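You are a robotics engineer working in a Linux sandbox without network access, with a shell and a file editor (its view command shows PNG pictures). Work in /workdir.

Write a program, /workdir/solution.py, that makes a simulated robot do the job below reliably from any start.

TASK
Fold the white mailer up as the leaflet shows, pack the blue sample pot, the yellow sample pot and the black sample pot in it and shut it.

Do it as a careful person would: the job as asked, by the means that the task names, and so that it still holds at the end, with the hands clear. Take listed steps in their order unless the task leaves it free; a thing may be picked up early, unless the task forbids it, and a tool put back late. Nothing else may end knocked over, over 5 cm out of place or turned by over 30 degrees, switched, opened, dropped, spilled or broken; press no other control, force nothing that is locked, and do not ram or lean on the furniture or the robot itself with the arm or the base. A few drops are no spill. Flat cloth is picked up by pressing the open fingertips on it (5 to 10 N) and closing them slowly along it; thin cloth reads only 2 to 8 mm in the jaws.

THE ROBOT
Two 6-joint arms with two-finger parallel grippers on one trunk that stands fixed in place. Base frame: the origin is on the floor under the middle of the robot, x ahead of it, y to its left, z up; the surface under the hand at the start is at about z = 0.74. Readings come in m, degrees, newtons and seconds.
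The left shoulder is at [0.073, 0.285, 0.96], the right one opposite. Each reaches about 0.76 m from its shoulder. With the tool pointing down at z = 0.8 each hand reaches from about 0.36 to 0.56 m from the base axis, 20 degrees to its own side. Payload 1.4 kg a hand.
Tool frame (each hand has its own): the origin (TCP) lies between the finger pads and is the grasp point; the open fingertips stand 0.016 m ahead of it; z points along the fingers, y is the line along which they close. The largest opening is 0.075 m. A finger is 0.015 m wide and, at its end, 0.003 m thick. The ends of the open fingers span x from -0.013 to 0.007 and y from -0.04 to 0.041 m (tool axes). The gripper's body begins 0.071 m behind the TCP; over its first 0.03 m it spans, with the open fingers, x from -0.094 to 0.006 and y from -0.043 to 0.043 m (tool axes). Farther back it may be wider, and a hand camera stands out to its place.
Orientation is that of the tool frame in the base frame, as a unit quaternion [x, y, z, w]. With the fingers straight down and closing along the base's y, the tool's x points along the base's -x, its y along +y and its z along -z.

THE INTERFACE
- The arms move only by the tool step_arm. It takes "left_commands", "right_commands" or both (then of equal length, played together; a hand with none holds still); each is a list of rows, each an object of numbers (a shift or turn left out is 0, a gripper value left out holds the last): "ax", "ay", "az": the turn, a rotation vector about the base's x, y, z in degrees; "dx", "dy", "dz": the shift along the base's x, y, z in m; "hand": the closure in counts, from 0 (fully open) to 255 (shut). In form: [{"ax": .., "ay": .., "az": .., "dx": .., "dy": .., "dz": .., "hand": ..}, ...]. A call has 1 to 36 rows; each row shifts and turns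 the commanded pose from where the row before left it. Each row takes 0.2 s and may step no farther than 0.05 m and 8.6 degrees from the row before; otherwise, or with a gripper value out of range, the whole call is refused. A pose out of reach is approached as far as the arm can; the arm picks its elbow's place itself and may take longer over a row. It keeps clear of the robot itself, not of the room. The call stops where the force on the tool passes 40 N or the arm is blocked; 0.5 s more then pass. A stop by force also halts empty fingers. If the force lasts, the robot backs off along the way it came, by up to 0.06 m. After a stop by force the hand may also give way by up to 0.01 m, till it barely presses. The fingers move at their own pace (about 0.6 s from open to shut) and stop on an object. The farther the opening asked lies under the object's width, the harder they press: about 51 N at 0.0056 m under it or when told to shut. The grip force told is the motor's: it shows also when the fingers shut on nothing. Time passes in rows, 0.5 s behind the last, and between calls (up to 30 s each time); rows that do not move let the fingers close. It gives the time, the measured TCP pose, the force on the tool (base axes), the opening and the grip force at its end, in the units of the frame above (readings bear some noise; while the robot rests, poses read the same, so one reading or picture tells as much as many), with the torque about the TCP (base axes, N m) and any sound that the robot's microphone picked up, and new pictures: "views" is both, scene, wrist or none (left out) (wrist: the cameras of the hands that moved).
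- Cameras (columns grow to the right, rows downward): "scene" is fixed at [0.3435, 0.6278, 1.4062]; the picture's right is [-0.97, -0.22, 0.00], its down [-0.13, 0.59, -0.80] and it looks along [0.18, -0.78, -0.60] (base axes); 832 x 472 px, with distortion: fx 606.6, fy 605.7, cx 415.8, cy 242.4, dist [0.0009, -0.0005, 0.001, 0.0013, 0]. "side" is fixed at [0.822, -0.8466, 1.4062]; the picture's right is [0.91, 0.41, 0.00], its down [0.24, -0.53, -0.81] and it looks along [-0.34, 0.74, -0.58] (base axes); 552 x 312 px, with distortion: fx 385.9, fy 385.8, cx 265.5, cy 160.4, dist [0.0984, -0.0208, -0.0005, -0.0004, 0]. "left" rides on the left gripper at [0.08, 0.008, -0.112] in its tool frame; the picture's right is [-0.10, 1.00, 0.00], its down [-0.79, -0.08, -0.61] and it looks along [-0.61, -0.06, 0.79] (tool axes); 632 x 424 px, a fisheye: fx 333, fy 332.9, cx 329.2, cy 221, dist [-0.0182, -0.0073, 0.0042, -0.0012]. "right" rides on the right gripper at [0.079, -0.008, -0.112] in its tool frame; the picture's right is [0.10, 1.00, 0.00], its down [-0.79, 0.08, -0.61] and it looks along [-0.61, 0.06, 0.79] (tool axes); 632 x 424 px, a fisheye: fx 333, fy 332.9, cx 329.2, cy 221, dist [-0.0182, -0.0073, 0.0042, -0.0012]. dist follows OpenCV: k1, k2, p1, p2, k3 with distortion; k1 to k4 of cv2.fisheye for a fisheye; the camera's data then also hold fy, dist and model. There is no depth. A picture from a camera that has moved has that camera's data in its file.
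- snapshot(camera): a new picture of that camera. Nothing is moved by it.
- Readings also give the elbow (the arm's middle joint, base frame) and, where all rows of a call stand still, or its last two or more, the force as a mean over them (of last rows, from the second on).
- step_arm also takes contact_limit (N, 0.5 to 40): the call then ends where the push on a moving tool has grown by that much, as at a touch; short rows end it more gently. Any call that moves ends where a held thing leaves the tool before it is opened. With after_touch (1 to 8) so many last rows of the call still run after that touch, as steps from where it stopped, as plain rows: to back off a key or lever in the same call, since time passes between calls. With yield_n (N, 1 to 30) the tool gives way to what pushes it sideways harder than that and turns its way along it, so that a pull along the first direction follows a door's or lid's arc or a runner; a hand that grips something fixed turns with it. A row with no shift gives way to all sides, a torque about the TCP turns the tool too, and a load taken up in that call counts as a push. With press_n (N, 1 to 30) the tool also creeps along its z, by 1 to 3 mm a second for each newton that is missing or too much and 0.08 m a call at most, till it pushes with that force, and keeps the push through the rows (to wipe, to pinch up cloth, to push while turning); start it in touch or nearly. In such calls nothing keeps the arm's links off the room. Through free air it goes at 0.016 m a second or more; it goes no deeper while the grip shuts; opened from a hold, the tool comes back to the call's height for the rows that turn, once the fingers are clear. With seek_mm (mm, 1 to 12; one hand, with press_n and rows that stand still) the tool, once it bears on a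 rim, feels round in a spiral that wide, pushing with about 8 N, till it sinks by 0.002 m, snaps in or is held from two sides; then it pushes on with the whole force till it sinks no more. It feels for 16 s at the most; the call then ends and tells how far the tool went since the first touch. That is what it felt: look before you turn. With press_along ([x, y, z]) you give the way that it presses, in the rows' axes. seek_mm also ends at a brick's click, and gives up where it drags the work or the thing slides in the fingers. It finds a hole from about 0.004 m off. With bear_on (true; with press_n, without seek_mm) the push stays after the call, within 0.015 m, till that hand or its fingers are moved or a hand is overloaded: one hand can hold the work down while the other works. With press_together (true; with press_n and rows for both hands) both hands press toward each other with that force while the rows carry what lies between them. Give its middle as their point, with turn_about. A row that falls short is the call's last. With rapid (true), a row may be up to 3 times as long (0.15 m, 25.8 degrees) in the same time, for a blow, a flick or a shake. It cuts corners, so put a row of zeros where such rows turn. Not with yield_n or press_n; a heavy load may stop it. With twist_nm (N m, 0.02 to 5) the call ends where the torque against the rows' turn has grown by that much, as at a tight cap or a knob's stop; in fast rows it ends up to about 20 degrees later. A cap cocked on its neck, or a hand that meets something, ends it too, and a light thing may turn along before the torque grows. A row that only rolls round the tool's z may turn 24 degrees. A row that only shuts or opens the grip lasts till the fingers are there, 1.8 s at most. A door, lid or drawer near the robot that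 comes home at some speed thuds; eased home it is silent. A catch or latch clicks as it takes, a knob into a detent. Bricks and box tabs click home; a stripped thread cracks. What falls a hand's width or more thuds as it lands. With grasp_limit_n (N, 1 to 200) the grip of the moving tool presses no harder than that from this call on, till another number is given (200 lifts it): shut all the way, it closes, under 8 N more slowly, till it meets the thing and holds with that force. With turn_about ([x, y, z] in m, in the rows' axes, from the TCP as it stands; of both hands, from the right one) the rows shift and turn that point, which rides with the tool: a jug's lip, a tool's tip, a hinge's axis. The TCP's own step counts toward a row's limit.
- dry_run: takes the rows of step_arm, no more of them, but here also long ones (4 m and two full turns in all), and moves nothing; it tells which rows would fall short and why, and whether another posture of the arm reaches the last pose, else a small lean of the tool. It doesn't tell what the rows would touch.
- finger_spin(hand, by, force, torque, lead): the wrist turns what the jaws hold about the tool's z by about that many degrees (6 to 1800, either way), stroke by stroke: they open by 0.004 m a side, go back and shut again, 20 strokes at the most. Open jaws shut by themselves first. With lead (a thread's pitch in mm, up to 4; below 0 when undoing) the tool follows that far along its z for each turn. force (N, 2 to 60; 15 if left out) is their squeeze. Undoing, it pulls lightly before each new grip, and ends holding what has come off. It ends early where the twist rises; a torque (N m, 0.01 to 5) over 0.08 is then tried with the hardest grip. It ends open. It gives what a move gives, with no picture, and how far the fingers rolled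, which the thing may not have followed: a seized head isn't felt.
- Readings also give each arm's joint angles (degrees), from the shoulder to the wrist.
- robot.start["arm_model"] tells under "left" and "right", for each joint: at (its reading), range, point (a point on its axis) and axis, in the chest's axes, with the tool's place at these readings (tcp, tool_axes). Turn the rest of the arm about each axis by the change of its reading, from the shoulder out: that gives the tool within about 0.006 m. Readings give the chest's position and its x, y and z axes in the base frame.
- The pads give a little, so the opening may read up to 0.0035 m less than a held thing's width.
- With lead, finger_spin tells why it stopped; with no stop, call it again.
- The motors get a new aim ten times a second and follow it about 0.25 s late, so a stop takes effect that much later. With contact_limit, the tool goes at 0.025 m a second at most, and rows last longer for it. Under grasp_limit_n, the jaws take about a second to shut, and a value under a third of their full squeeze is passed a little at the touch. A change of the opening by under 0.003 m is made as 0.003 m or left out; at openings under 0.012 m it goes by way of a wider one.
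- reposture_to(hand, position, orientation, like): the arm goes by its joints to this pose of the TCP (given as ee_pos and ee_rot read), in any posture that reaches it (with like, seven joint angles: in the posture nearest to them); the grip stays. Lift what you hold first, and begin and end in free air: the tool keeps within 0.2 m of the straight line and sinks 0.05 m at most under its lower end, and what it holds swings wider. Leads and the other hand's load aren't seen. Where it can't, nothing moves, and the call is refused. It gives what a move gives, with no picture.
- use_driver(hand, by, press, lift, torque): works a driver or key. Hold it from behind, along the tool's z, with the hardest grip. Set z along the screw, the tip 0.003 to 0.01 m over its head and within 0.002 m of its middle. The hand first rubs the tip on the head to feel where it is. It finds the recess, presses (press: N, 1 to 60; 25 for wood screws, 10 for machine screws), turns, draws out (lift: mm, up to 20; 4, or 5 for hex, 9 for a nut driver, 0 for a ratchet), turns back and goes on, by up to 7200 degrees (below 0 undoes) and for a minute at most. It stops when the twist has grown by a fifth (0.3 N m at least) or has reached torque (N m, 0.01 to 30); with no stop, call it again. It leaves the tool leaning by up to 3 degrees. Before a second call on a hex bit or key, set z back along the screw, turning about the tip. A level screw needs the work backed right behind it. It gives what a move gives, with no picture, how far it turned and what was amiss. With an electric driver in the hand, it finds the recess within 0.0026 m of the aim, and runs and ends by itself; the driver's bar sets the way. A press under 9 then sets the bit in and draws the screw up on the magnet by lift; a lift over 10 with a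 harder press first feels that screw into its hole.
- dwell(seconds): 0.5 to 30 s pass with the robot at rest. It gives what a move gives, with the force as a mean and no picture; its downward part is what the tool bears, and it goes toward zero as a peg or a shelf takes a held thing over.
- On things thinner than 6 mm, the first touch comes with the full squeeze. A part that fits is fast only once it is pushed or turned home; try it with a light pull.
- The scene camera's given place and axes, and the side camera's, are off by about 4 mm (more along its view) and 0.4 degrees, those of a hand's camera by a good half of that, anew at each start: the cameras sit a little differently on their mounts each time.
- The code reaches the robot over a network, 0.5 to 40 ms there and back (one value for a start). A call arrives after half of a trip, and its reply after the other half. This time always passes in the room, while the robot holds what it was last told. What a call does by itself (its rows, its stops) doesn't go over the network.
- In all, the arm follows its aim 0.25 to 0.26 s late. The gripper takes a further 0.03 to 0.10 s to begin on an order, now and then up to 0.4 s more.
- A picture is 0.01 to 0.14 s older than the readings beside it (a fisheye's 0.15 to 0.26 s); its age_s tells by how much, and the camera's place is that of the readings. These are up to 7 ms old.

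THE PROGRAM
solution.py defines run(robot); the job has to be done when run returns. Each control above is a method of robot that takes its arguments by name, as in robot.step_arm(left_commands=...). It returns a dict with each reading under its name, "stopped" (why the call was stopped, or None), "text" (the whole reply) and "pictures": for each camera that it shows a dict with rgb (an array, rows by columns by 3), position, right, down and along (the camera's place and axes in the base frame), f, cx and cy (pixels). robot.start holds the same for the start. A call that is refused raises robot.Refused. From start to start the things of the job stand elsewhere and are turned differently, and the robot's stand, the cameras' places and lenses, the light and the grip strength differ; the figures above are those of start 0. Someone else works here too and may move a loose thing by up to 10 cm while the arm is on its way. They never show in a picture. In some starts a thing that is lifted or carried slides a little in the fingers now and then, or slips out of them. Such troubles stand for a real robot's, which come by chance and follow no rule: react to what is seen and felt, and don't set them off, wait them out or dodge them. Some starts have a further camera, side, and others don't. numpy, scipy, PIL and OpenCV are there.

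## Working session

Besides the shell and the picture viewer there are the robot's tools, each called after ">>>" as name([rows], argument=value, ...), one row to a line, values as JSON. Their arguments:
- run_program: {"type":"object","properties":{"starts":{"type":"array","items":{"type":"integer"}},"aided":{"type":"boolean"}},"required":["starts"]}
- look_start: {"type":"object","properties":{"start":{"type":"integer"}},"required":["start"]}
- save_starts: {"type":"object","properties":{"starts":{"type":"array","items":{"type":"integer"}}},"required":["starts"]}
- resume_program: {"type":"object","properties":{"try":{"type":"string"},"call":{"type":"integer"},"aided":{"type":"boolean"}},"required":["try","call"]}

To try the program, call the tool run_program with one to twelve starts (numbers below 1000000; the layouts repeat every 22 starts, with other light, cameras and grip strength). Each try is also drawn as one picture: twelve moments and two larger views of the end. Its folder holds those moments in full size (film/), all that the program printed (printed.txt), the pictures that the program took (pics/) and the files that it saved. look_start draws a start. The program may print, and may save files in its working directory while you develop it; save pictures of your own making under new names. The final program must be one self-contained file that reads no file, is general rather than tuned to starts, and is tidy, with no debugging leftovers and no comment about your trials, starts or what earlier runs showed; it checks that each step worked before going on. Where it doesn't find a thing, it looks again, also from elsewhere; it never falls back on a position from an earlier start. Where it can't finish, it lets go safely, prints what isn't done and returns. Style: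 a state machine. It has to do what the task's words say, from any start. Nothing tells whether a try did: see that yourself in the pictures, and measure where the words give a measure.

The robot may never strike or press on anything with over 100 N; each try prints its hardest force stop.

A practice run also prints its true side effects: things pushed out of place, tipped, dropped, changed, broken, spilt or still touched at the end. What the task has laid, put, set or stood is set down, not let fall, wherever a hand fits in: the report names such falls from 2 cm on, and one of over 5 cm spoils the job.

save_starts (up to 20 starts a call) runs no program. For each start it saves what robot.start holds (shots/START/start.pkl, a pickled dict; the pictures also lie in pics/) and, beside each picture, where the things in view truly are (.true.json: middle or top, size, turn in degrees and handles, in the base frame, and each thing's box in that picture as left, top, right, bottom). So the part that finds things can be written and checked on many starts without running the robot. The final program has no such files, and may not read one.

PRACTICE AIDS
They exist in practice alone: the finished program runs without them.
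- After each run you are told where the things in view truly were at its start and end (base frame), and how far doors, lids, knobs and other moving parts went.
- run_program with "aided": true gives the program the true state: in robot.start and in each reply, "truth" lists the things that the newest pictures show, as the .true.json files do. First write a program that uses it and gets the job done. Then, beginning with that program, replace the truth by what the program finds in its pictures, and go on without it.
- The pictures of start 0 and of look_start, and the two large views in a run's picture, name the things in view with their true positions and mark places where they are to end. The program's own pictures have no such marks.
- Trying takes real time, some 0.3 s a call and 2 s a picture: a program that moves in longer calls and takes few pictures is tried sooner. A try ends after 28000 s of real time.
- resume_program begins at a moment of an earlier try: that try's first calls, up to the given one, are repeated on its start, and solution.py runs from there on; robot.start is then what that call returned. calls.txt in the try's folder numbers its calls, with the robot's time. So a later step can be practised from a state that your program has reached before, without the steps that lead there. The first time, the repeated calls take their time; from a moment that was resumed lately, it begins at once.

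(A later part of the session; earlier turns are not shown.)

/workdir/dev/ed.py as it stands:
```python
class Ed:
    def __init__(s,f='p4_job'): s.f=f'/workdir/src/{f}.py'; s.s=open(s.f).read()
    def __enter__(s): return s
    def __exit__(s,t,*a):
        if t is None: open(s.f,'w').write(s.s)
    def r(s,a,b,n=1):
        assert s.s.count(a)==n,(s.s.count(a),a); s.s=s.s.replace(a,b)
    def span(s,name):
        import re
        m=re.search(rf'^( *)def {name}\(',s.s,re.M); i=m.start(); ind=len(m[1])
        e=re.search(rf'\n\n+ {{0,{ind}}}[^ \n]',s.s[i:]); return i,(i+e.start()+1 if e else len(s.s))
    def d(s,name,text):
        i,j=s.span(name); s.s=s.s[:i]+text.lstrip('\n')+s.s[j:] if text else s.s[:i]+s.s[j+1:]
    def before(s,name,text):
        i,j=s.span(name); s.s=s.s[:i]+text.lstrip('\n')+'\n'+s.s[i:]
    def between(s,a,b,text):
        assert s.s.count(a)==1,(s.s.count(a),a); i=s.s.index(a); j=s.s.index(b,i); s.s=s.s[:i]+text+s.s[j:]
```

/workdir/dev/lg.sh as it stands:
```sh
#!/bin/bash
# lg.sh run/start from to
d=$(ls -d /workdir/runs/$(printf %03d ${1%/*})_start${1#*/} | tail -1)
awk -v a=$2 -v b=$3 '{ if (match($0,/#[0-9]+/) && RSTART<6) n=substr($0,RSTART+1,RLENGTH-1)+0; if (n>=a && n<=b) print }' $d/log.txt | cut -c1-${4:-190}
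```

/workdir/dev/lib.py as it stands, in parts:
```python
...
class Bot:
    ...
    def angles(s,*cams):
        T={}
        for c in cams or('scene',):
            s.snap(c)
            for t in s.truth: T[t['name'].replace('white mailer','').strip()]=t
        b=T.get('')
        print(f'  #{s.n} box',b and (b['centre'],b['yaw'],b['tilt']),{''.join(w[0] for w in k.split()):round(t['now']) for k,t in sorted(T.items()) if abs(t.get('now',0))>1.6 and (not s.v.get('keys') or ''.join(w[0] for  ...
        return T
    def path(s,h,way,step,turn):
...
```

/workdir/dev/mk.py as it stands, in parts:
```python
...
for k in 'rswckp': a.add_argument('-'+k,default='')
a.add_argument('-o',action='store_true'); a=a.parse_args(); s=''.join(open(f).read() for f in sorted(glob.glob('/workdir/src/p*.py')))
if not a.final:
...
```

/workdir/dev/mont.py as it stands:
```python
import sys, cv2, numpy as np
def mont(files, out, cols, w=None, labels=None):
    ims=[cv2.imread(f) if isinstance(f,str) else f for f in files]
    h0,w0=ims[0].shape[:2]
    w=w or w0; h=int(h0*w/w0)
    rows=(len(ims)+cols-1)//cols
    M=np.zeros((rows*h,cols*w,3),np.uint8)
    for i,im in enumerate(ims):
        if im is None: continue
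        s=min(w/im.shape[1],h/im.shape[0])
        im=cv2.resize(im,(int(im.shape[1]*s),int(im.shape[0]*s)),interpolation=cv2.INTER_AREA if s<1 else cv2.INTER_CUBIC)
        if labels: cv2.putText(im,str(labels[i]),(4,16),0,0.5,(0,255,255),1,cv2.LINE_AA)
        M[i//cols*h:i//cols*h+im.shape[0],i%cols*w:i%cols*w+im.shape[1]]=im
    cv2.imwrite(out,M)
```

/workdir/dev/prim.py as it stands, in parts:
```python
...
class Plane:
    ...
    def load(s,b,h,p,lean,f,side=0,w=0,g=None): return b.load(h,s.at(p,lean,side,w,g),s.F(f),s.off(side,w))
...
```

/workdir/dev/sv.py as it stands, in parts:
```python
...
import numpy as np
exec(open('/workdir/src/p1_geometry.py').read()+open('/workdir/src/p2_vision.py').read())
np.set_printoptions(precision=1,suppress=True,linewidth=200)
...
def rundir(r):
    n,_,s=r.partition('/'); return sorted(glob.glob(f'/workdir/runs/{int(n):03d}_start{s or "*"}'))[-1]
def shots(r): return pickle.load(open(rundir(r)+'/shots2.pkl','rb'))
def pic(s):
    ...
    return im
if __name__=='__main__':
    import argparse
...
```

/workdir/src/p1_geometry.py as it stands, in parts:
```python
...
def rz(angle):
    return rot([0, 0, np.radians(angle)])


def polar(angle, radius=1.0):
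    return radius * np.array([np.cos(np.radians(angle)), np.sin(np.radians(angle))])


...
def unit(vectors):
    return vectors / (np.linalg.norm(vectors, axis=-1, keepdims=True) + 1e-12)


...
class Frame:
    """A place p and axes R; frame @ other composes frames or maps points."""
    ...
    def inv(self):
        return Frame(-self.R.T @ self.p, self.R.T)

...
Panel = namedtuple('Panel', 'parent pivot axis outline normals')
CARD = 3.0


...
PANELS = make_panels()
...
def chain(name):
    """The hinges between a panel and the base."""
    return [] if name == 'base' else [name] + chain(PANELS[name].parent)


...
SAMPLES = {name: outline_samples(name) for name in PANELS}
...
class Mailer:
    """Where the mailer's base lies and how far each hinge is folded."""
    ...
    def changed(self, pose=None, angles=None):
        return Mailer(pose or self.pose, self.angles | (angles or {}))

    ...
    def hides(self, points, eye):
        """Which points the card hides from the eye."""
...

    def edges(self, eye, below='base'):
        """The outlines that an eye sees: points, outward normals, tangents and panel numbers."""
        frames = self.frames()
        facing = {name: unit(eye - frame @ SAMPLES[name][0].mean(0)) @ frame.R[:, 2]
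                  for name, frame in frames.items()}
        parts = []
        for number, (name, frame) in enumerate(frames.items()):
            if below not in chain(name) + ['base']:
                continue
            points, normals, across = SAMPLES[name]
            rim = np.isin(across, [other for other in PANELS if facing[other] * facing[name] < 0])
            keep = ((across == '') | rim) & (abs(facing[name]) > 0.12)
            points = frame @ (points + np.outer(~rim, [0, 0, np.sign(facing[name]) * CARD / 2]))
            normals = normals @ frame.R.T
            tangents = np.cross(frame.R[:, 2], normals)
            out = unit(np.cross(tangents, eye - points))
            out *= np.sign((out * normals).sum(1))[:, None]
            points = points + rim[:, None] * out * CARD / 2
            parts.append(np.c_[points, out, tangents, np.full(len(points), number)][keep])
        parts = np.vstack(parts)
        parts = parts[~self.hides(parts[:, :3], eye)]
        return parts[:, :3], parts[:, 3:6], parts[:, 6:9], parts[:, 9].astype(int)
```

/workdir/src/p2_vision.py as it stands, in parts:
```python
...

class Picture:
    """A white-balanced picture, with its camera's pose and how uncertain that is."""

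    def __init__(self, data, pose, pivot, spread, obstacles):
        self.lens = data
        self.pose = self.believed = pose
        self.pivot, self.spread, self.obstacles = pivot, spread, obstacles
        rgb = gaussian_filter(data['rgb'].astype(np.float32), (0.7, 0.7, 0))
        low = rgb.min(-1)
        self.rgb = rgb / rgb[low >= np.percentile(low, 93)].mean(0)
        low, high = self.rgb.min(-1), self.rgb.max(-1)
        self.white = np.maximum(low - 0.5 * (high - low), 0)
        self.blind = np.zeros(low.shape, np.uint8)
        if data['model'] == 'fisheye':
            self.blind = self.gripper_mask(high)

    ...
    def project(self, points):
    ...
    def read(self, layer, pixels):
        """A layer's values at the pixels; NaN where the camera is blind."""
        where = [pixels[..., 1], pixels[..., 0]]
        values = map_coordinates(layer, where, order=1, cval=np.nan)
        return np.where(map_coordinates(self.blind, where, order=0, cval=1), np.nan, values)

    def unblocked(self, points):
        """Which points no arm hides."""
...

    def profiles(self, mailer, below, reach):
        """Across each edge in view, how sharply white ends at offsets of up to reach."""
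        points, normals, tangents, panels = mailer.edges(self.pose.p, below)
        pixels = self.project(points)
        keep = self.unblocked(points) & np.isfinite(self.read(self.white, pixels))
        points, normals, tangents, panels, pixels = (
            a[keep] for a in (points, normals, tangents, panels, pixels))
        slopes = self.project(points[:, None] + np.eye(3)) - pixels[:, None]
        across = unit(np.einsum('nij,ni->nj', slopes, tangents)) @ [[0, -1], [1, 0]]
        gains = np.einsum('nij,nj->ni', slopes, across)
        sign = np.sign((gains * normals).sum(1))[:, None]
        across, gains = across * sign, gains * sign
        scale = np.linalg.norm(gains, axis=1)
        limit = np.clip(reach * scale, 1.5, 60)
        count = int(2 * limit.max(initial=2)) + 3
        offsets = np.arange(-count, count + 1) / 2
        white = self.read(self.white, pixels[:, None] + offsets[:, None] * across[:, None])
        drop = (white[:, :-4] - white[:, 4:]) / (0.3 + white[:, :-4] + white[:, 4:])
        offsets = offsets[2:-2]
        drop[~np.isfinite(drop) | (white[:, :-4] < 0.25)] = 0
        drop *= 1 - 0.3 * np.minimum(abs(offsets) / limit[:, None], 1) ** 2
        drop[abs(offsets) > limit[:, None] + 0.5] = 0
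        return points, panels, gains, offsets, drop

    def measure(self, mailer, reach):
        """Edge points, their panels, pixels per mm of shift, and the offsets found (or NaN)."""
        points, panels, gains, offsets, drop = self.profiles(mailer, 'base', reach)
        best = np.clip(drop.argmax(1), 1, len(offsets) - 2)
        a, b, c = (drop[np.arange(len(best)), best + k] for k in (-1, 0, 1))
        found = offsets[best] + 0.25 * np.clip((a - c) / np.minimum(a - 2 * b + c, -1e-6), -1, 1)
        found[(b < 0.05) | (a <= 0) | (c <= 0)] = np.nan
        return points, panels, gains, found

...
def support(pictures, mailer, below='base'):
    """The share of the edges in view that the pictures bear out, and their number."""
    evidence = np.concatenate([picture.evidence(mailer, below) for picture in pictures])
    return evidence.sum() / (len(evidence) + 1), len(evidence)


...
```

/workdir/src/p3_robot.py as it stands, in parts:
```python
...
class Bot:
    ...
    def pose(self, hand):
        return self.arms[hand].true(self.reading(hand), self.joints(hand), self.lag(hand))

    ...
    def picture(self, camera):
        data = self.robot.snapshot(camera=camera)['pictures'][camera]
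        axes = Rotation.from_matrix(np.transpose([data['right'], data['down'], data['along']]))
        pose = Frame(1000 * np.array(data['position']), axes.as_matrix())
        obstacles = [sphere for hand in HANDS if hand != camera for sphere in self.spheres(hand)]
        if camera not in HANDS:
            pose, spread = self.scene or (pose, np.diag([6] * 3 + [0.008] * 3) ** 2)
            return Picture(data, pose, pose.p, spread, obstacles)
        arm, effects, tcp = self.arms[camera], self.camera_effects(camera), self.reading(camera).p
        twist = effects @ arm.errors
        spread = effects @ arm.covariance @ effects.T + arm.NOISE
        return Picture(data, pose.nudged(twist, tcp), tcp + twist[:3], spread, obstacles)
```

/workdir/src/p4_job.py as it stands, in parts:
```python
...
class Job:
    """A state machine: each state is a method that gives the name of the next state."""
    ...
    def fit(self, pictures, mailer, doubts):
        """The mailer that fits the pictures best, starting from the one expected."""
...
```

View /workdir/dev/m1.png

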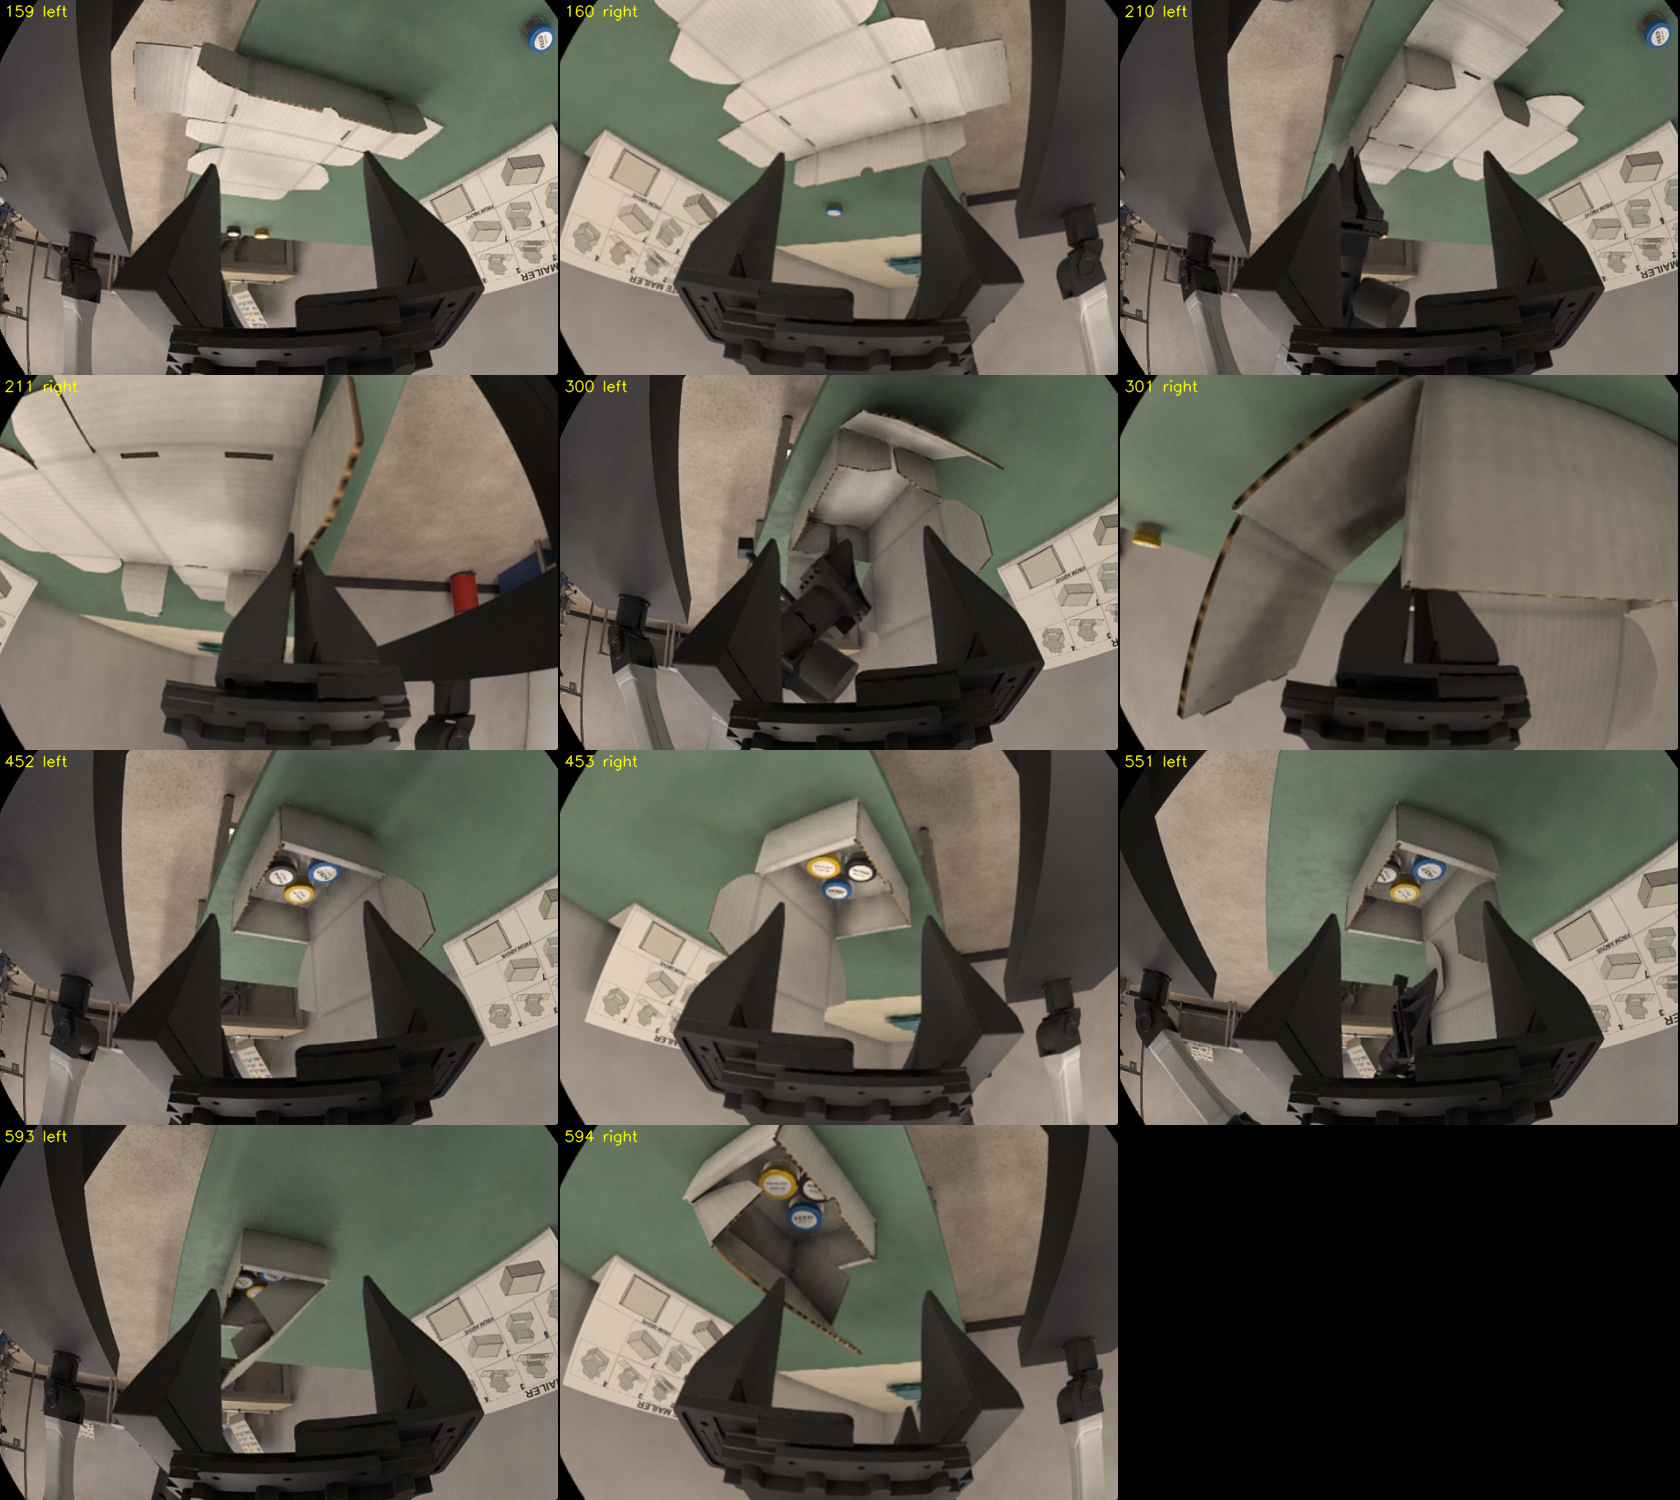

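```bash
cd /workdir; cat > dev/tl.py <<'E'
"tl.py runs... : offline test of Job.fit on saved looks"
import sys,pickle,glob,time,os
os.environ['OMP_NUM_THREADS']=os.environ['OPENBLAS_NUM_THREADS']='1'
import numpy as np
exec(''.join(open(f).read() for f in sorted(glob.glob('/workdir/src/p*.py'))))
np.set_printoptions(precision=1,suppress=True,linewidth=200)
sys.path.insert(0,'/workdir/dev')
from mont import mont
ab=lambda k:''.join(w[0] for w in k.split()) if 'wing' not in k else k[0]+'W'
def rundir(r):
    n,_,s=r.partition('/'); return sorted(glob.glob(f'/workdir/runs/{int(n):03d}_start{s or "*"}'))
def pic(s):
    L=dict(s['lens'],rgb=cv2.imdecode(s['lens']['rgb'],1)); return Picture(L,Frame(*s['pose']),s['pivot'],s['spread'],s['obstacles'])
def ml(t): return t and Mailer(Frame(t[0],t[1]),t[2])
def looks(d):
    S=pickle.load(open(d+'/shots2.pkl','rb'))
    for i,s in enumerate(S):
        if 'fit' in s and s['true']:
            j=i
            while S[j]['cam']!='left': j-=1
            yield S[j:i+1]
def overlay(p,m,reach=2):
    im=p.lens['rgb'][...,::-1].copy(); P,pan,g,f=p.measure(m,reach)
    for q,x in zip(p.project(P),f): cv2.circle(im,tuple((q*16).astype(int)),14,(0,255,0) if abs(x)<1.5 else (0,0,255),-1,cv2.LINE_AA,4)
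    return im
def setup(G):
    s=G[-1]; j=object.__new__(Job); j.holding=s['holding']; j.mailer=ml(s['model']); T=ml(s['true']); T.pose=Frame(*s['gauge'])@T.pose
    return j,T,s['doubts'] or {}
def err(m,T): d=m.pose.inv()@T.pose; return np.r_[d.p[:2],d.yaw]
def one(a):
    d,G=a; j,T,doubts=setup(G); P=[pic(x) for x in G[:NP]]; t=time.time()
    E=j.mailer.changed(j.box); m=j.fit(P,E,doubts); t=time.time()-t; sup=support(P,m); e=err(m,T)
    o=f"{d[14:17]}/{d[23:]:>3s} #{G[-1]['n']} {G[-1]['state'][:12]:12s} d{np.hypot(*err(E,T)[:2]):3.0f} sup {sup[0]:.2f} err{e} "+' '.join(f'{ab(h)} {m.angles[h]:.0f}/{T.angles[h]:.0f}' for h in doubts)
    bad=np.hypot(*e[:2])>3.5 or abs(e[2])>1.5 or any(abs(m.angles[h]-T.angles[h])>4 for h in doubts)
    w=0
    if NEG:
        rng=np.random.default_rng(G[-1]['n']); W=j.fit(P,T.changed(T.pose@Frame((*polar(rng.uniform(0,360),rng.uniform(30,90)),0),rz(rng.uniform(-15,15)))),{})
        if np.hypot(*err(W,T)[:2])>5: w=support(P,W)[0]; o+=f'  wrong {w:.2f}'
    return o,bad,sup[0],w,t,np.hypot(*e[:2]),[abs(m.angles[h]-T.angles[h]) for h in doubts]
if __name__=='__main__':
    import argparse,multiprocessing as mp
    a=argparse.ArgumentParser(); a.add_argument('runs',nargs='*'); a.add_argument('-s',default=''); a.add_argument('-v',action='store_true'); a.add_argument('-n',action='store_true'); a.add_argument('-p',type=int,default=2); a.add_argument('-i',default='')
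    a=a.parse_args(); NEG=a.n; NP=a.p
    L=[(d,G) for r in a.runs for d in rundir(r) for G in looks(d) if not a.s or any(k in G[-1]['state'] for k in a.s.split(','))]
    if a.i:
        ims=[]
        for d,G in L:
            if str(G[-1]['n']) in a.i.split(','):
                j,T,doubts=setup(G); P=[pic(x) for x in G[:NP]]; m=j.fit(P,j.mailer.changed(j.box),doubts); ims+=[overlay(p,m) for p in P]; print(one((d,G))[0])
        mont(ims,'/workdir/dev/m1.png',NP,800 if NP==2 else 600); sys.exit()
    R=mp.Pool(2).map(one,L)
    for r in R:
        if a.v or r[1] or r[2]<0.7 or r[3]>0.5: print(r[0],'BAD'*int(r[1]))
    print(len(R),'bad',sum(r[1] for r in R),'minsup',np.sort([r[2] for r in R])[:4]*100,'maxwrong',np.sort([r[3] for r in R])[-4:]*100,'t %.2f'%np.mean([r[4] for r in R]),'med err %.2f'%np.median([r[5] for r in R]),'ang %.2f'%np.median(sum([r[6] for r in R],[])))
E
cat > /tmp/e.py <<'E'
import sys; sys.path.insert(0,'/workdir/dev')
from ed import Ed
with Ed('p1_geometry') as e:
    e.d('edges','''
    def edges(self, eye, below='base'):
        """The outlines that an eye sees, of a panel and those that hang on it."""
        frames = self.frames()
        facing = {name: unit(eye - frame @ SAMPLES[name][0].mean(0)) @ frame.R[:, 2]
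                  for name, frame in frames.items()}
        parts = []
        for number, (name, frame) in enumerate(frames.items()):
            if below not in chain(name) + ['base']:
                continue
            points, normals, across = SAMPLES[name]
            rim = np.isin(across, [other for other in PANELS if facing[other] * facing[name] < 0])
            keep = ((across == '') | rim) & (abs(facing[name]) > 0.12)
            face = np.sign(facing[name]) * frame.R[:, 2]
            normals = normals @ frame.R.T
            tangents = np.cross(frame.R[:, 2], normals)
            out = unit(np.cross(tangents, eye - frame @ points))
            out *= np.sign((out * normals).sum(1))[:, None]
            points = frame @ points + np.where(rim[:, None], out, face) * CARD / 2
            cuts = ~rim * np.maximum(-CARD * out @ face, 0)
            flags = np.tile([face[2] < 0.8, number], (len(points), 1))
            parts.append(np.c_[points, out, tangents, cuts, flags][keep])
        parts = np.vstack(parts)
        parts = parts[~self.hides(parts[:, :3], eye)]
        return Edges(*np.split(parts[:, :9], 3, 1), parts[:, 9], *parts[:, 10:].T.astype(int))
''')
    e.r("CARD = 3.0\n","""# Along outlines: how wide the card's cut side looks, and whether the face is turned from the light.
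Edges = namedtuple('Edges', 'points normals tangents cuts shaded panels')
CARD = 3.0
""")
with Ed('p2_vision') as e:
    e.r("""        self.blind = np.zeros(low.shape, np.uint8)
""","""        self.green = (self.rgb[..., 1] - self.rgb[..., 0]) / (high + 0.1)
        self.blind = np.zeros(low.shape, np.uint8)
""")
    e.d('profiles','''
    def profiles(self, mailer, below, reach):
        """Across each edge in view, how sharply the card ends at offsets of up to reach."""
        edges = mailer.edges(self.pose.p, below)
        pixels = self.project(edges.points)
        keep = self.unblocked(edges.points) & np.isfinite(self.read(self.white, pixels))
        edges, pixels = Edges(*(values[keep] for values in edges)), pixels[keep]
        slopes = self.project(edges.points[:, None] + np.eye(3)) - pixels[:, None]
        across = unit(np.einsum('nij,ni->nj', slopes, edges.tangents)) @ [[0, -1], [1, 0]]
        gains = np.einsum('nij,nj->ni', slopes, across)
        sign = np.sign((gains * edges.normals).sum(1))[:, None]
        across, gains = across * sign, gains * sign
        scale = np.linalg.norm(gains, axis=1)
        limit = np.clip(reach * scale, 1.5, 60)[:, None]
        count = int(2 * limit.max(initial=2)) + 3
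        offsets = np.arange(-count, count + 1) / 2
        line = pixels[:, None] + offsets[:, None] * across[:, None]
        far_side = line + (across * (edges.cuts * scale)[:, None])[:, None]
        white, beyond, green = (self.read(layer, where) for layer, where in (
            (self.white, line), (self.white, far_side), (self.green, far_side)))

        def fall(values):
            return (values[:, :-4] - values[:, 4:]) / (0.3 + values[:, :-4] + values[:, 4:])

        shaded = edges.shaded[:, None]
        drop = np.fmax(fall(white) * (shaded | (white[:, :-4] > 0.25)),
                       shaded * np.fmax(-KA * fall(beyond), KB * (green[:, 4:] - green[:, :-4])))
        offsets = offsets[2:-2]
        drop = np.nan_to_num(drop) * (1 - 0.3 * np.minimum(abs(offsets) / limit, 1) ** 2)
        drop[abs(offsets) > limit + 0.5] = 0
        return edges.points, edges.panels, gains, offsets, drop
''')
    e.r("class Picture:","KA, KB = 0.8, 1.0\n\n\nclass Picture:")
E
python3 dev/tl.py 81/1 81/4 81/6 -n | tail -50; python3 /tmp/e.py;  python3 dev/tl.py 81/1 81/4 81/6 -n
```

```text
081/  1 #109 turn_blank   d 55 sup 0.11 err[ 51.7   3.7 -21.1]   wrong 0.09 BAD
081/  1 #289 fold_front_e d  4 sup 0.89 err[ 1.9 -2.8  0.2] rfe -1/86  wrong 0.23 BAD
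081/  1 #302 crease_side_ d  2 sup 0.87 err[ 3.1 -1.6  0.1] row 48/47 rwt 24/23  wrong 0.62 BAD
081/  1 #348 fold_front_e d  3 sup 0.76 err[-0.8 -1.6  0.1] lfe -2/89  wrong 0.24 BAD
081/  1 #380 roll_side    d  5 sup 0.65 err[ 2.1 -0.6 -0.3] row 43/44 rwt 23/21 
081/  1 #399 roll_side    d  9 sup 0.69 err[-0.1 -2.1  0.4]   wrong 0.10 
081/  1 #406 roll_side    d  1 sup 0.65 err[-0.1 -0.7  0.4] low 39/39 lwt 15/17  wrong 0.19 
081/  4 #109 turn_blank   d 40 sup 0.15 err[36.5 -8.2 17.2]   wrong 0.07 BAD
081/  4 #160 raise_front_ d 10 sup 0.72 err[ 0.5 -0.3 -0. ] fw 36/86  wrong 0.08 BAD
081/  4 #211 fold_front_e d  4 sup 0.81 err[ 0.5  0.  -0.2] lfe -2/88  wrong 0.17 BAD
081/  4 #270 fold_front_e d  5 sup 0.78 err[-0.4 -0.1  0.4] rfe -2/87  wrong 0.18 BAD
081/  4 #283 crease_side_ d  1 sup 0.78 err[ 0.8 -0.4 -0. ] row 49/48 rwt 23/22  wrong 0.55 
081/  4 #302 roll_side    d  7 sup 0.58 err[ 0.4 -0.1 -0. ] low 37/36 lwt 18/19  wrong 0.15 
081/  4 #343 roll_side    d 11 sup 0.62 err[-1.2 -0.1  0.2]   wrong 0.30 
081/  4 #350 roll_side    d  3 sup 0.69 err[ 1.  -0.7 -0.3] row 38/37 rwt 20/22  wrong 0.20 
081/  4 #382 pack_pots    d  4 sup 0.61 err[-1.1 -1.7 -0.2]   wrong 0.20 
081/  4 #406 pack_pots    d  1 sup 0.63 err[-0.1 -1.8 -0.3]   wrong 0.37 
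081/  4 #430 pack_pots    d  1 sup 0.64 err[ 0.5 -0.9 -0.1]   wrong 0.14 
081/  4 #454 pack_pots    d  1 sup 0.66 err[ 0.2 -0.3 -0. ]   wrong 0.11 
081/  4 #472 pack_pots    d 66 sup 0.07 err[47.5 41.1 -2. ]   wrong 0.18 BAD
081/  4 #498 pack_pots    d 58 sup 0.18 err[61.8 -2.  -0.1]   wrong 0.11 BAD
081/  4 #522 pack_pots    d  0 sup 0.64 err[ 0.4 -1.1  0.2]   wrong 0.17 
081/  4 #526 fold_wings   d  1 sup 0.64 err[ 0.1 -1.8  0.1] l -1/0 lW 3/1 rW 3/1 
081/  4 #561 fold_wings   d  6 sup 0.57 err[-0.5  4.1 -0.1]   wrong 0.26 BAD
081/  4 #595 check        d105 sup 0.23 err[ -1.2 -98.5  -0.4] l 40/41  wrong 0.11 BAD
081/  6 #243 fold_front_e d  2 sup 0.84 err[-0.8  1.4 -0. ] rfe -2/89  wrong 0.11 BAD
081/  6 #302 fold_front_e d  3 sup 0.73 err[-1.2 -0.1  0.1] lfe -1/87  wrong 0.20 BAD
081/  6 #334 roll_side    d  4 sup 0.62 err[-0.1 -0.7 -0.8] row 44/44 rwt 25/17  wrong 0.19 BAD
91 bad 15 minsup [ 6.7 10.6 15.4 17.7] maxwrong [35.7 37.  54.9 61.5] t 0.18 med err 1.24 ang 0.44
081/  1 #109 turn_blank   d 55 sup 0.11 err[ 51.7   3.7 -21.1]   wrong 0.09 BAD
081/  1 #406 roll_side    d  1 sup 0.75 err[-0.1 -0.9  0.4] low 35/39 lwt 45/17  wrong 0.25 BAD
081/  4 #109 turn_blank   d 40 sup 0.15 err[36.5 -8.2 17.2]   wrong 0.07 BAD
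081/  4 #302 roll_side    d  7 sup 0.75 err[ 0.4 -0.7  0. ] low 36/36 lwt 33/19  wrong 0.17 BAD
081/  4 #472 pack_pots    d 66 sup 0.12 err[44.3 43.8 -4.7]   wrong 0.28 BAD
081/  4 #498 pack_pots    d 58 sup 0.26 err[42.3 -1.   1.6]   wrong 0.17 BAD
081/  4 #522 pack_pots    d  0 sup 0.69 err[ 0.5 -0.8  0.1]   wrong 0.21 
081/  4 #526 fold_wings   d  1 sup 0.69 err[ 0.1 -1.6  0.1] l -0/0 lW 3/1 rW 4/1 
081/  4 #561 fold_wings   d  6 sup 0.73 err[-0.6  4.4  0. ]   wrong 0.29 BAD
081/  4 #595 check        d105 sup 0.32 err[ -0.5 -95.9   0.3] l 39/41  wrong 0.13 BAD
081/  6 #334 roll_side    d  4 sup 0.74 err[ 0.   2.1 -0.5] row 45/44 rwt 44/17  wrong 0.27 BAD
91 bad 9 minsup [10.6 12.2 15.4 25.9] maxwrong [35.7 38.5 39.  42.2] t 0.22 med err 1.21 ang 0.37
```

```bash
cd /workdir; python3 dev/tl.py 81/4 -i 561,526,302; dev/lg.sh 81/4 526 590 200 | grep -v true
```

```text
081/  4 #302 roll_side    d  7 sup 0.75 err[ 0.4 -0.7  0. ] low 36/36 lwt 33/19
081/  4 #526 fold_wings   d  1 sup 0.69 err[ 0.1 -1.6  0.1] l -0/0 lW 3/1 rW 4/1
081/  4 #561 fold_wings   d  6 sup 0.73 err[-0.6  4.4  0. ] 
  #526 look (490 2 -0) moved(0 0 0) sup 0.60/3 err[-0.2 -1.1  0.2] l -0/0 lW 2/1 lwt 93/80 liw 92/99 rfe 82/90 rbe 83/90 rW 2/1 riw 99/93
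  ORACLE ['lwt'] 
   #527 l(-164 356 157) e(-2 -1 -3) F(3 -1 -3) w74.4 r(-155 -361 162) e(2 1 2) F(-0 3 0) w74.7
   #528 r(59 -66 130) e(-1 -2 -3) F(10 -2 -1) w30.0
   #529 r(59 -67 129) e(-1 -2 -3) F(-1 -1 0) w2.6
   #530 l(53 115 123) e(-5 1 -7) F(7 1 0) w28.5
   #531 l(54 116 125) e(-5 2 -5) F(-2 -0 -0) w2.6
   #532 l(24 69 125) e(-5 -2 -4) F(-2 3 0) w2.6
   #533 l(-17 133 151) e(-1 1 -4) F(4 -2 -2) w24.1
   #534 l(55 124 125) e(-7 4 -7) F(9 3 -1) w64.0
   #535 l(49 68 125) e(-5 9 -10) F(3 3 0) w44.0
   #536 l(54 64 124) e(-1 16 -8) F(-2 4 0) w12.6
   #537 l(59 63 124) e(-1 16 -8) F(-1 4 1) w3.3
   #538 l(59 63 123) e(-1 16 -8) F(-2 4 -0) w3.3
   #539 r(58 -159 133) e(-1 1 0) F(-8 4 2) w28.5
   #540 r(58 -117 128) e(-0 -2 -2) F(1 -1 1) w28.5
   #541 r(61 -119 129) e(2 -4 -1) F(9 -1 -1) w2.2
   #542 r(31 -89 132) e(1 -14 1) F(-2 -8 -1) w2.6
   #543 r(-17 -130 154) e(-1 1 -1) F(4 3 -2) w24.1
   #544 r(60 -123 130) e(-2 -2 -2) F(7 -3 1) w64.0
   #545 r(49 -63 130) e(-4 -4 -6) F(4 -2 -1) w44.0
   #546 r(56 -59 130) e(1 -10 -3) F(-3 -2 -1) w14.1
   #547 r(59 -55 131) e(0 -8 -2) F(-4 -2 1) w10.0
   #548 r(57 -54 130) e(-2 -7 -3) F(-2 -3 0) w8.1
   #549 l(40 150 141) e(-6 0 -8) F(-4 -1 -1) w30.0
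   #550 l(-88 151 185) e(-2 3 -5) F(2 -0 0) w74.7
   #554 l(-111 183 223) e(-5 2 -7) F(2 -2 -0) w74.7
   #558 l(-130 217 263) e(-3 2 -6) F(1 -0 -1) w74.7
  ORACLE not found
  #561 look (490 2 -0) moved(0 0 0) sup 0.30/3 err[-5.2 -3.1 -1.9] liw 92/99 rfe 82/90 rbe 83/90 riw 99/93
  ORACLE [] pose
#561 t=911 real=1328 == tuck_in left
   #562 l(-175 354 158) e(-5 -0 -2) F(-0 0 2) w74.7
   #564 r(21 24 130) e(-1 -2 -1) F(-8 -0 0) w7.0
   #566 r(-34 12 100) e(-1 -1 2) F(2 -0 2) w7.0
   #568 l(-66 -10 151) e(-1 4 0) F(3 -3 2) w0.0
   #570 l(-73 -9 136) e(0 3 13) F(2 -1 8) w0.0 r(3 -39 98) e(-2 -1 -1) F(-0 -1 0) w7.0
   #572 l(-62 -14 124) e(-18 1 32) F(-9 4 18) w0.0 r(14 -47 97) e(26 -17 9) F(4 -3 -2) w7.4
   #574 l(7 -34 102) e(13 -16 35) F(-1 -0 8) w0.0 r(-1 -37 96) e(17 -9 10) F(2 -1 1) w7.0
   #576 l(-17 -25 105) e(44 -10 51) F(9 4 12) w0.0 r(-23 -26 94) e(-2 0 7) F(-3 -3 -0) w7.8
   #578 l(-49 -22 95) e(74 -7 76) F(9 3 11) w0.0 r(-39 -21 84) e(-12 4 10) F(-4 -4 1) w7.4 ! left hand out of reach, approached as far as the arm can: row 5 (row 5
   #580 l(-49 -14 103) e(26 1 21) F(3 0 -1) w0.0 r(-22 -25 84) e(-19 11 -2) F(-4 0 1) w7.0
#581 t=947 real=1387 == shut_lid left
   #582 l(-9 3 120) e(20 3 18) F(0 0 1) w0.0
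   #584 r(-22 -148 88) e(-3 3 1) F(0 1 4) w14.4
   #586 l(-29 19 61) e(18 3 17) F(0 0 0) w0.0
   #589 l(-18 4 146) e(18 4 10) F(-1 3 -2) w0.0
#590 t=965 real=1407 == check left
```

View /workdir/dev/m1.png

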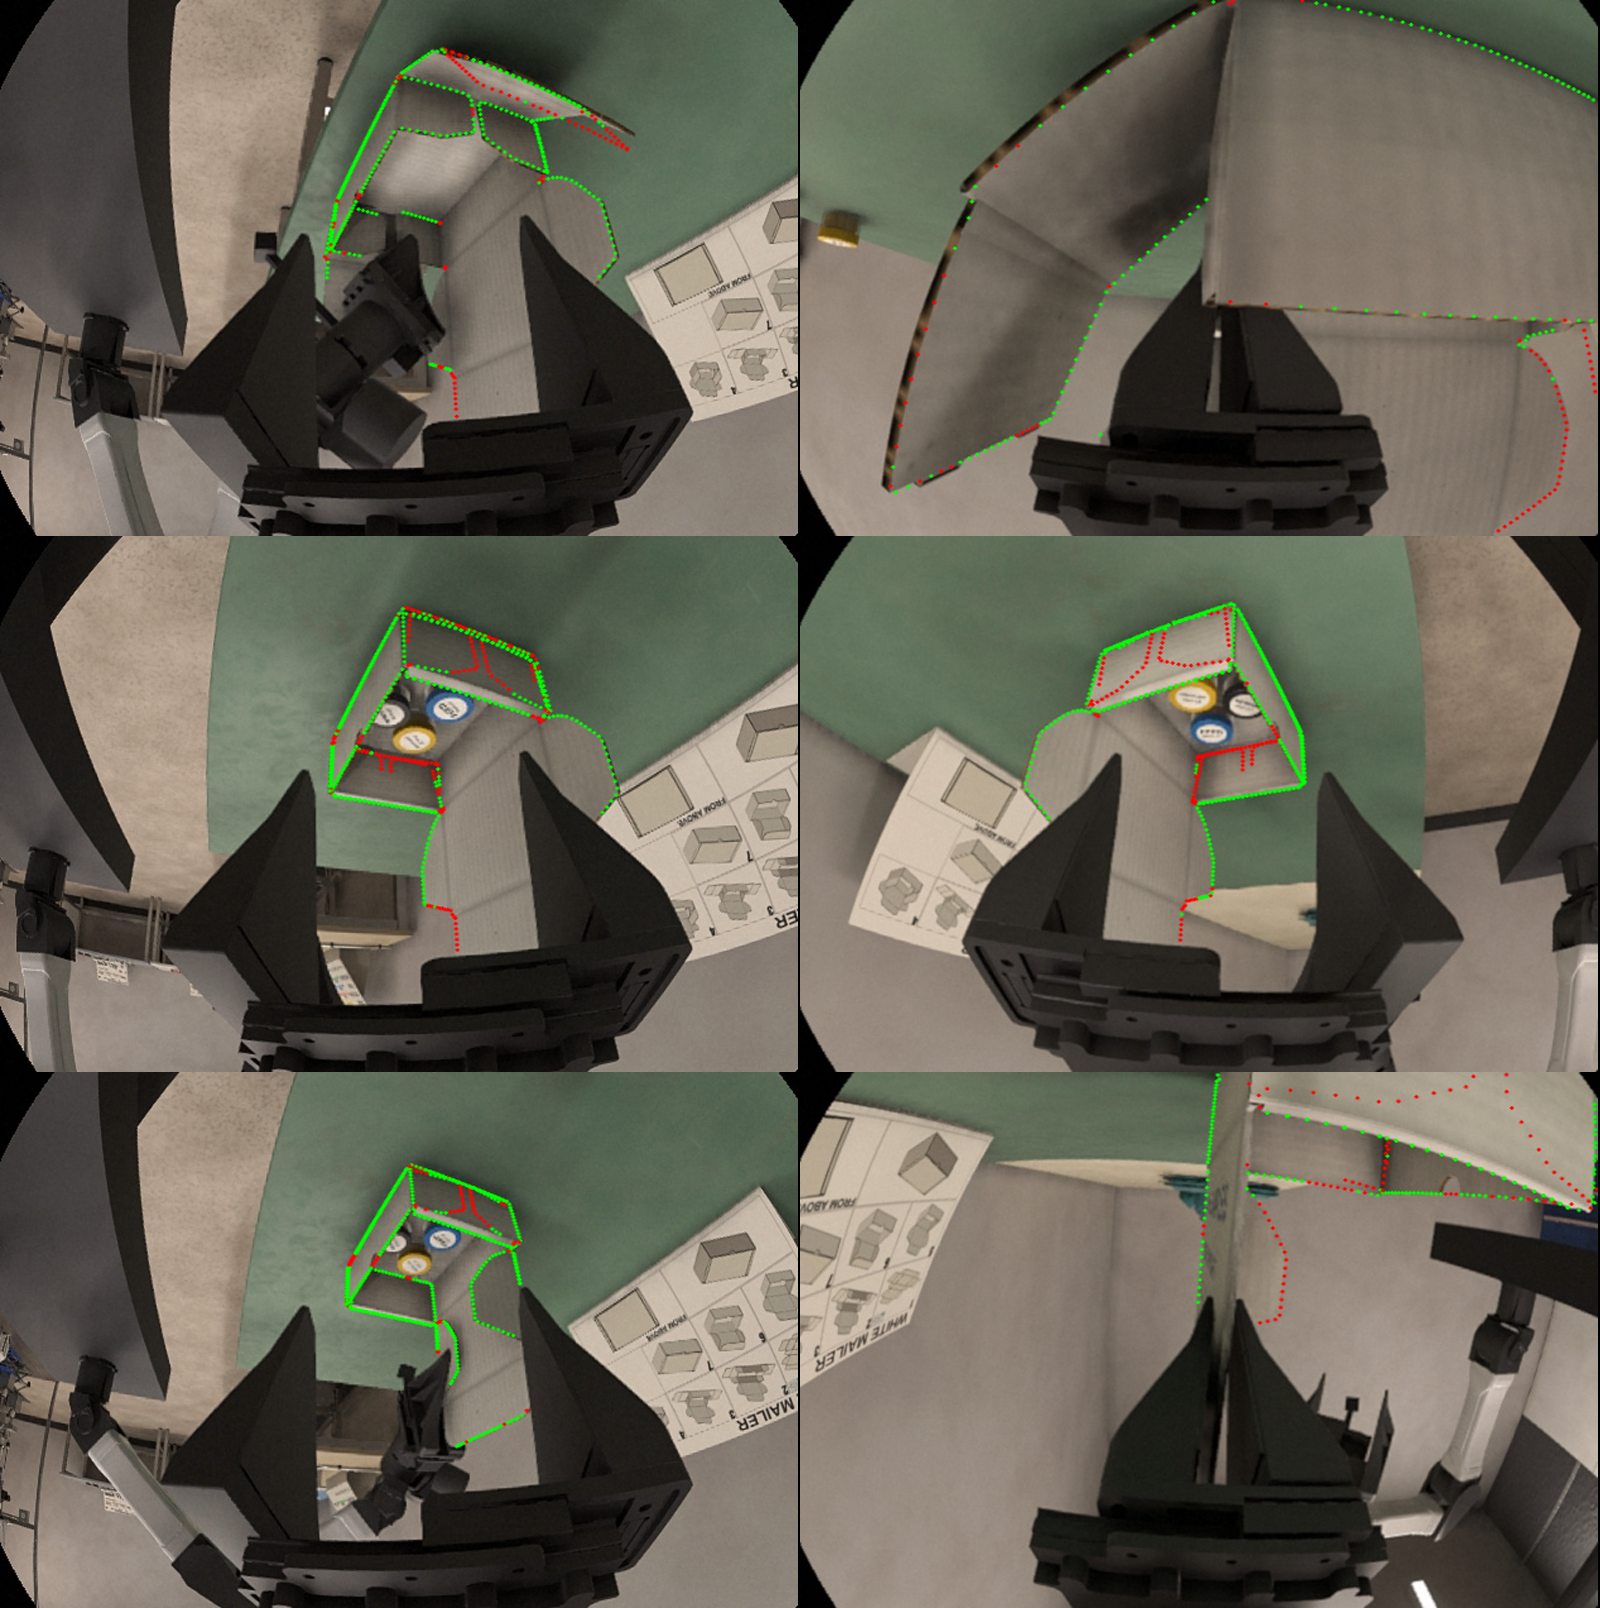

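```bash
cd /workdir; cat dev/shape.py | head -40; python3 dev/sv.py 81/4 569-575 -c 2 -w 760 -z 0,0,100,190
```

```text
"convex pieces of the arm, for offline planning"
import numpy as np
from scipy.spatial import ConvexHull, cKDTree
from lib import *
def boxv(x,y,z): return np.array([(a,b,c) for a in x for b in y for c in z],float)
def cyl(a,b,r,n=12):
    a,b=np.array(a,float),np.array(b,float); d=(b-a)/np.linalg.norm(b-a); u=np.cross(d,[.3,.5,.8]); u/=np.linalg.norm(u); v=np.cross(d,u)
    t=np.arange(n)*2*np.pi/n; ring=r*(np.outer(np.cos(t),u)+np.outer(np.sin(t),v)); return np.vstack([a+ring,b+ring])
SEC=[(17,-7,4,2.5),(-8,-27,5,6.5),(-40,-55,6,20),(-50,-72,6,24),(-58,-94,6,24),(-70,-94,6,24)]
def hand(w,side):
    out=[]
    for s in(1,-1):
        S=[boxv((x0,x1),(s*w*500,s*(w*500+t)),(z,)) for z,x0,x1,t in SEC]
        out+=[np.vstack(S[:2]),np.vstack(S[1:3]),np.vstack(S[2:4]),np.vstack(S[3:])]
    cy=8 if side=='left' else -8
    out+=[boxv((-94,6),(-43,43),(-100,-70)),cyl((-42.6,0,-100),(-42.6,0,-200),29),boxv((-15,80),(-5,5),(-126,-116)),boxv((-12,12),(-12,12),(-12,12))@ry(-38).T+(89,cy,-121)]
    return [o/1000 for o in out]
def arm(K,q,w,side):
    p,R,P,A=K.fk(q,True); out=[o@R.T+p for o in hand(w,side)]
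    c=p+R@[-.0426,0,-.168]; d=P[4]-c; d=A[4]*np.sign(d@A[4])
    out+=[cyl(c+d*.035,c+d*.098,.033),cyl(P[3]-A[3]*.036,P[3]+A[3]*.036,.034),cyl(P[3],c+d*.02,.025)]
    f=P[3]-P[2]; f/=np.linalg.norm(f); up=np.cross(A[2],f); up*=np.sign(up[2])
    out+=[cyl(P[2]+up*.058,P[3],.032),cyl(P[1],P[2],.036),cyl(P[2]-A[2]*.045,P[2]+A[2]*.045,.045)]
    return out
def gjk(A,B):
    "distance of two convex vertex sets (Frank-Wolfe with exact simplex solve)"
    from scipy.optimize import nnls
    v=A.mean(0)-B.mean(0); W=[]
    for it in range(25):
        w=A[np.argmin(A@v)]-B[np.argmax(B@v)]
        if W and v@v-v@w<1e-8: break
        W.append(w); M=np.array(W); l,_=nnls(np.vstack([M.T,np.ones(len(W))]),np.array([0,0,0,1.])); l/=l.sum(); v=l@M; W=[x for x,k in zip(W,l) if k>0]
        if v@v<1e-10: return 0.
    return np.linalg.norm(v)
def dist(As,Bs,far=.06):
    ca=np.array([a.mean(0) for a in As]); cb=np.array([a.mean(0) for a in Bs]); ra=np.array([np.linalg.norm(a-c,axis=1).max() for a,c in zip(As,ca)]); rb=np.array([np.linalg.norm(a-c,axis=1).max() for a,c in zip(Bs,cb)])
    L=np.linalg.norm(ca[:,None]-cb[None],axis=-1)-ra[:,None]-rb[None]; best=(far,None,None)
    for k in np.argsort(L.ravel()):
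        i,j=divmod(k,len(Bs))
        if L[i,j]>best[0]: break
['569 side', '571 side', '573 side', '575 side']
```

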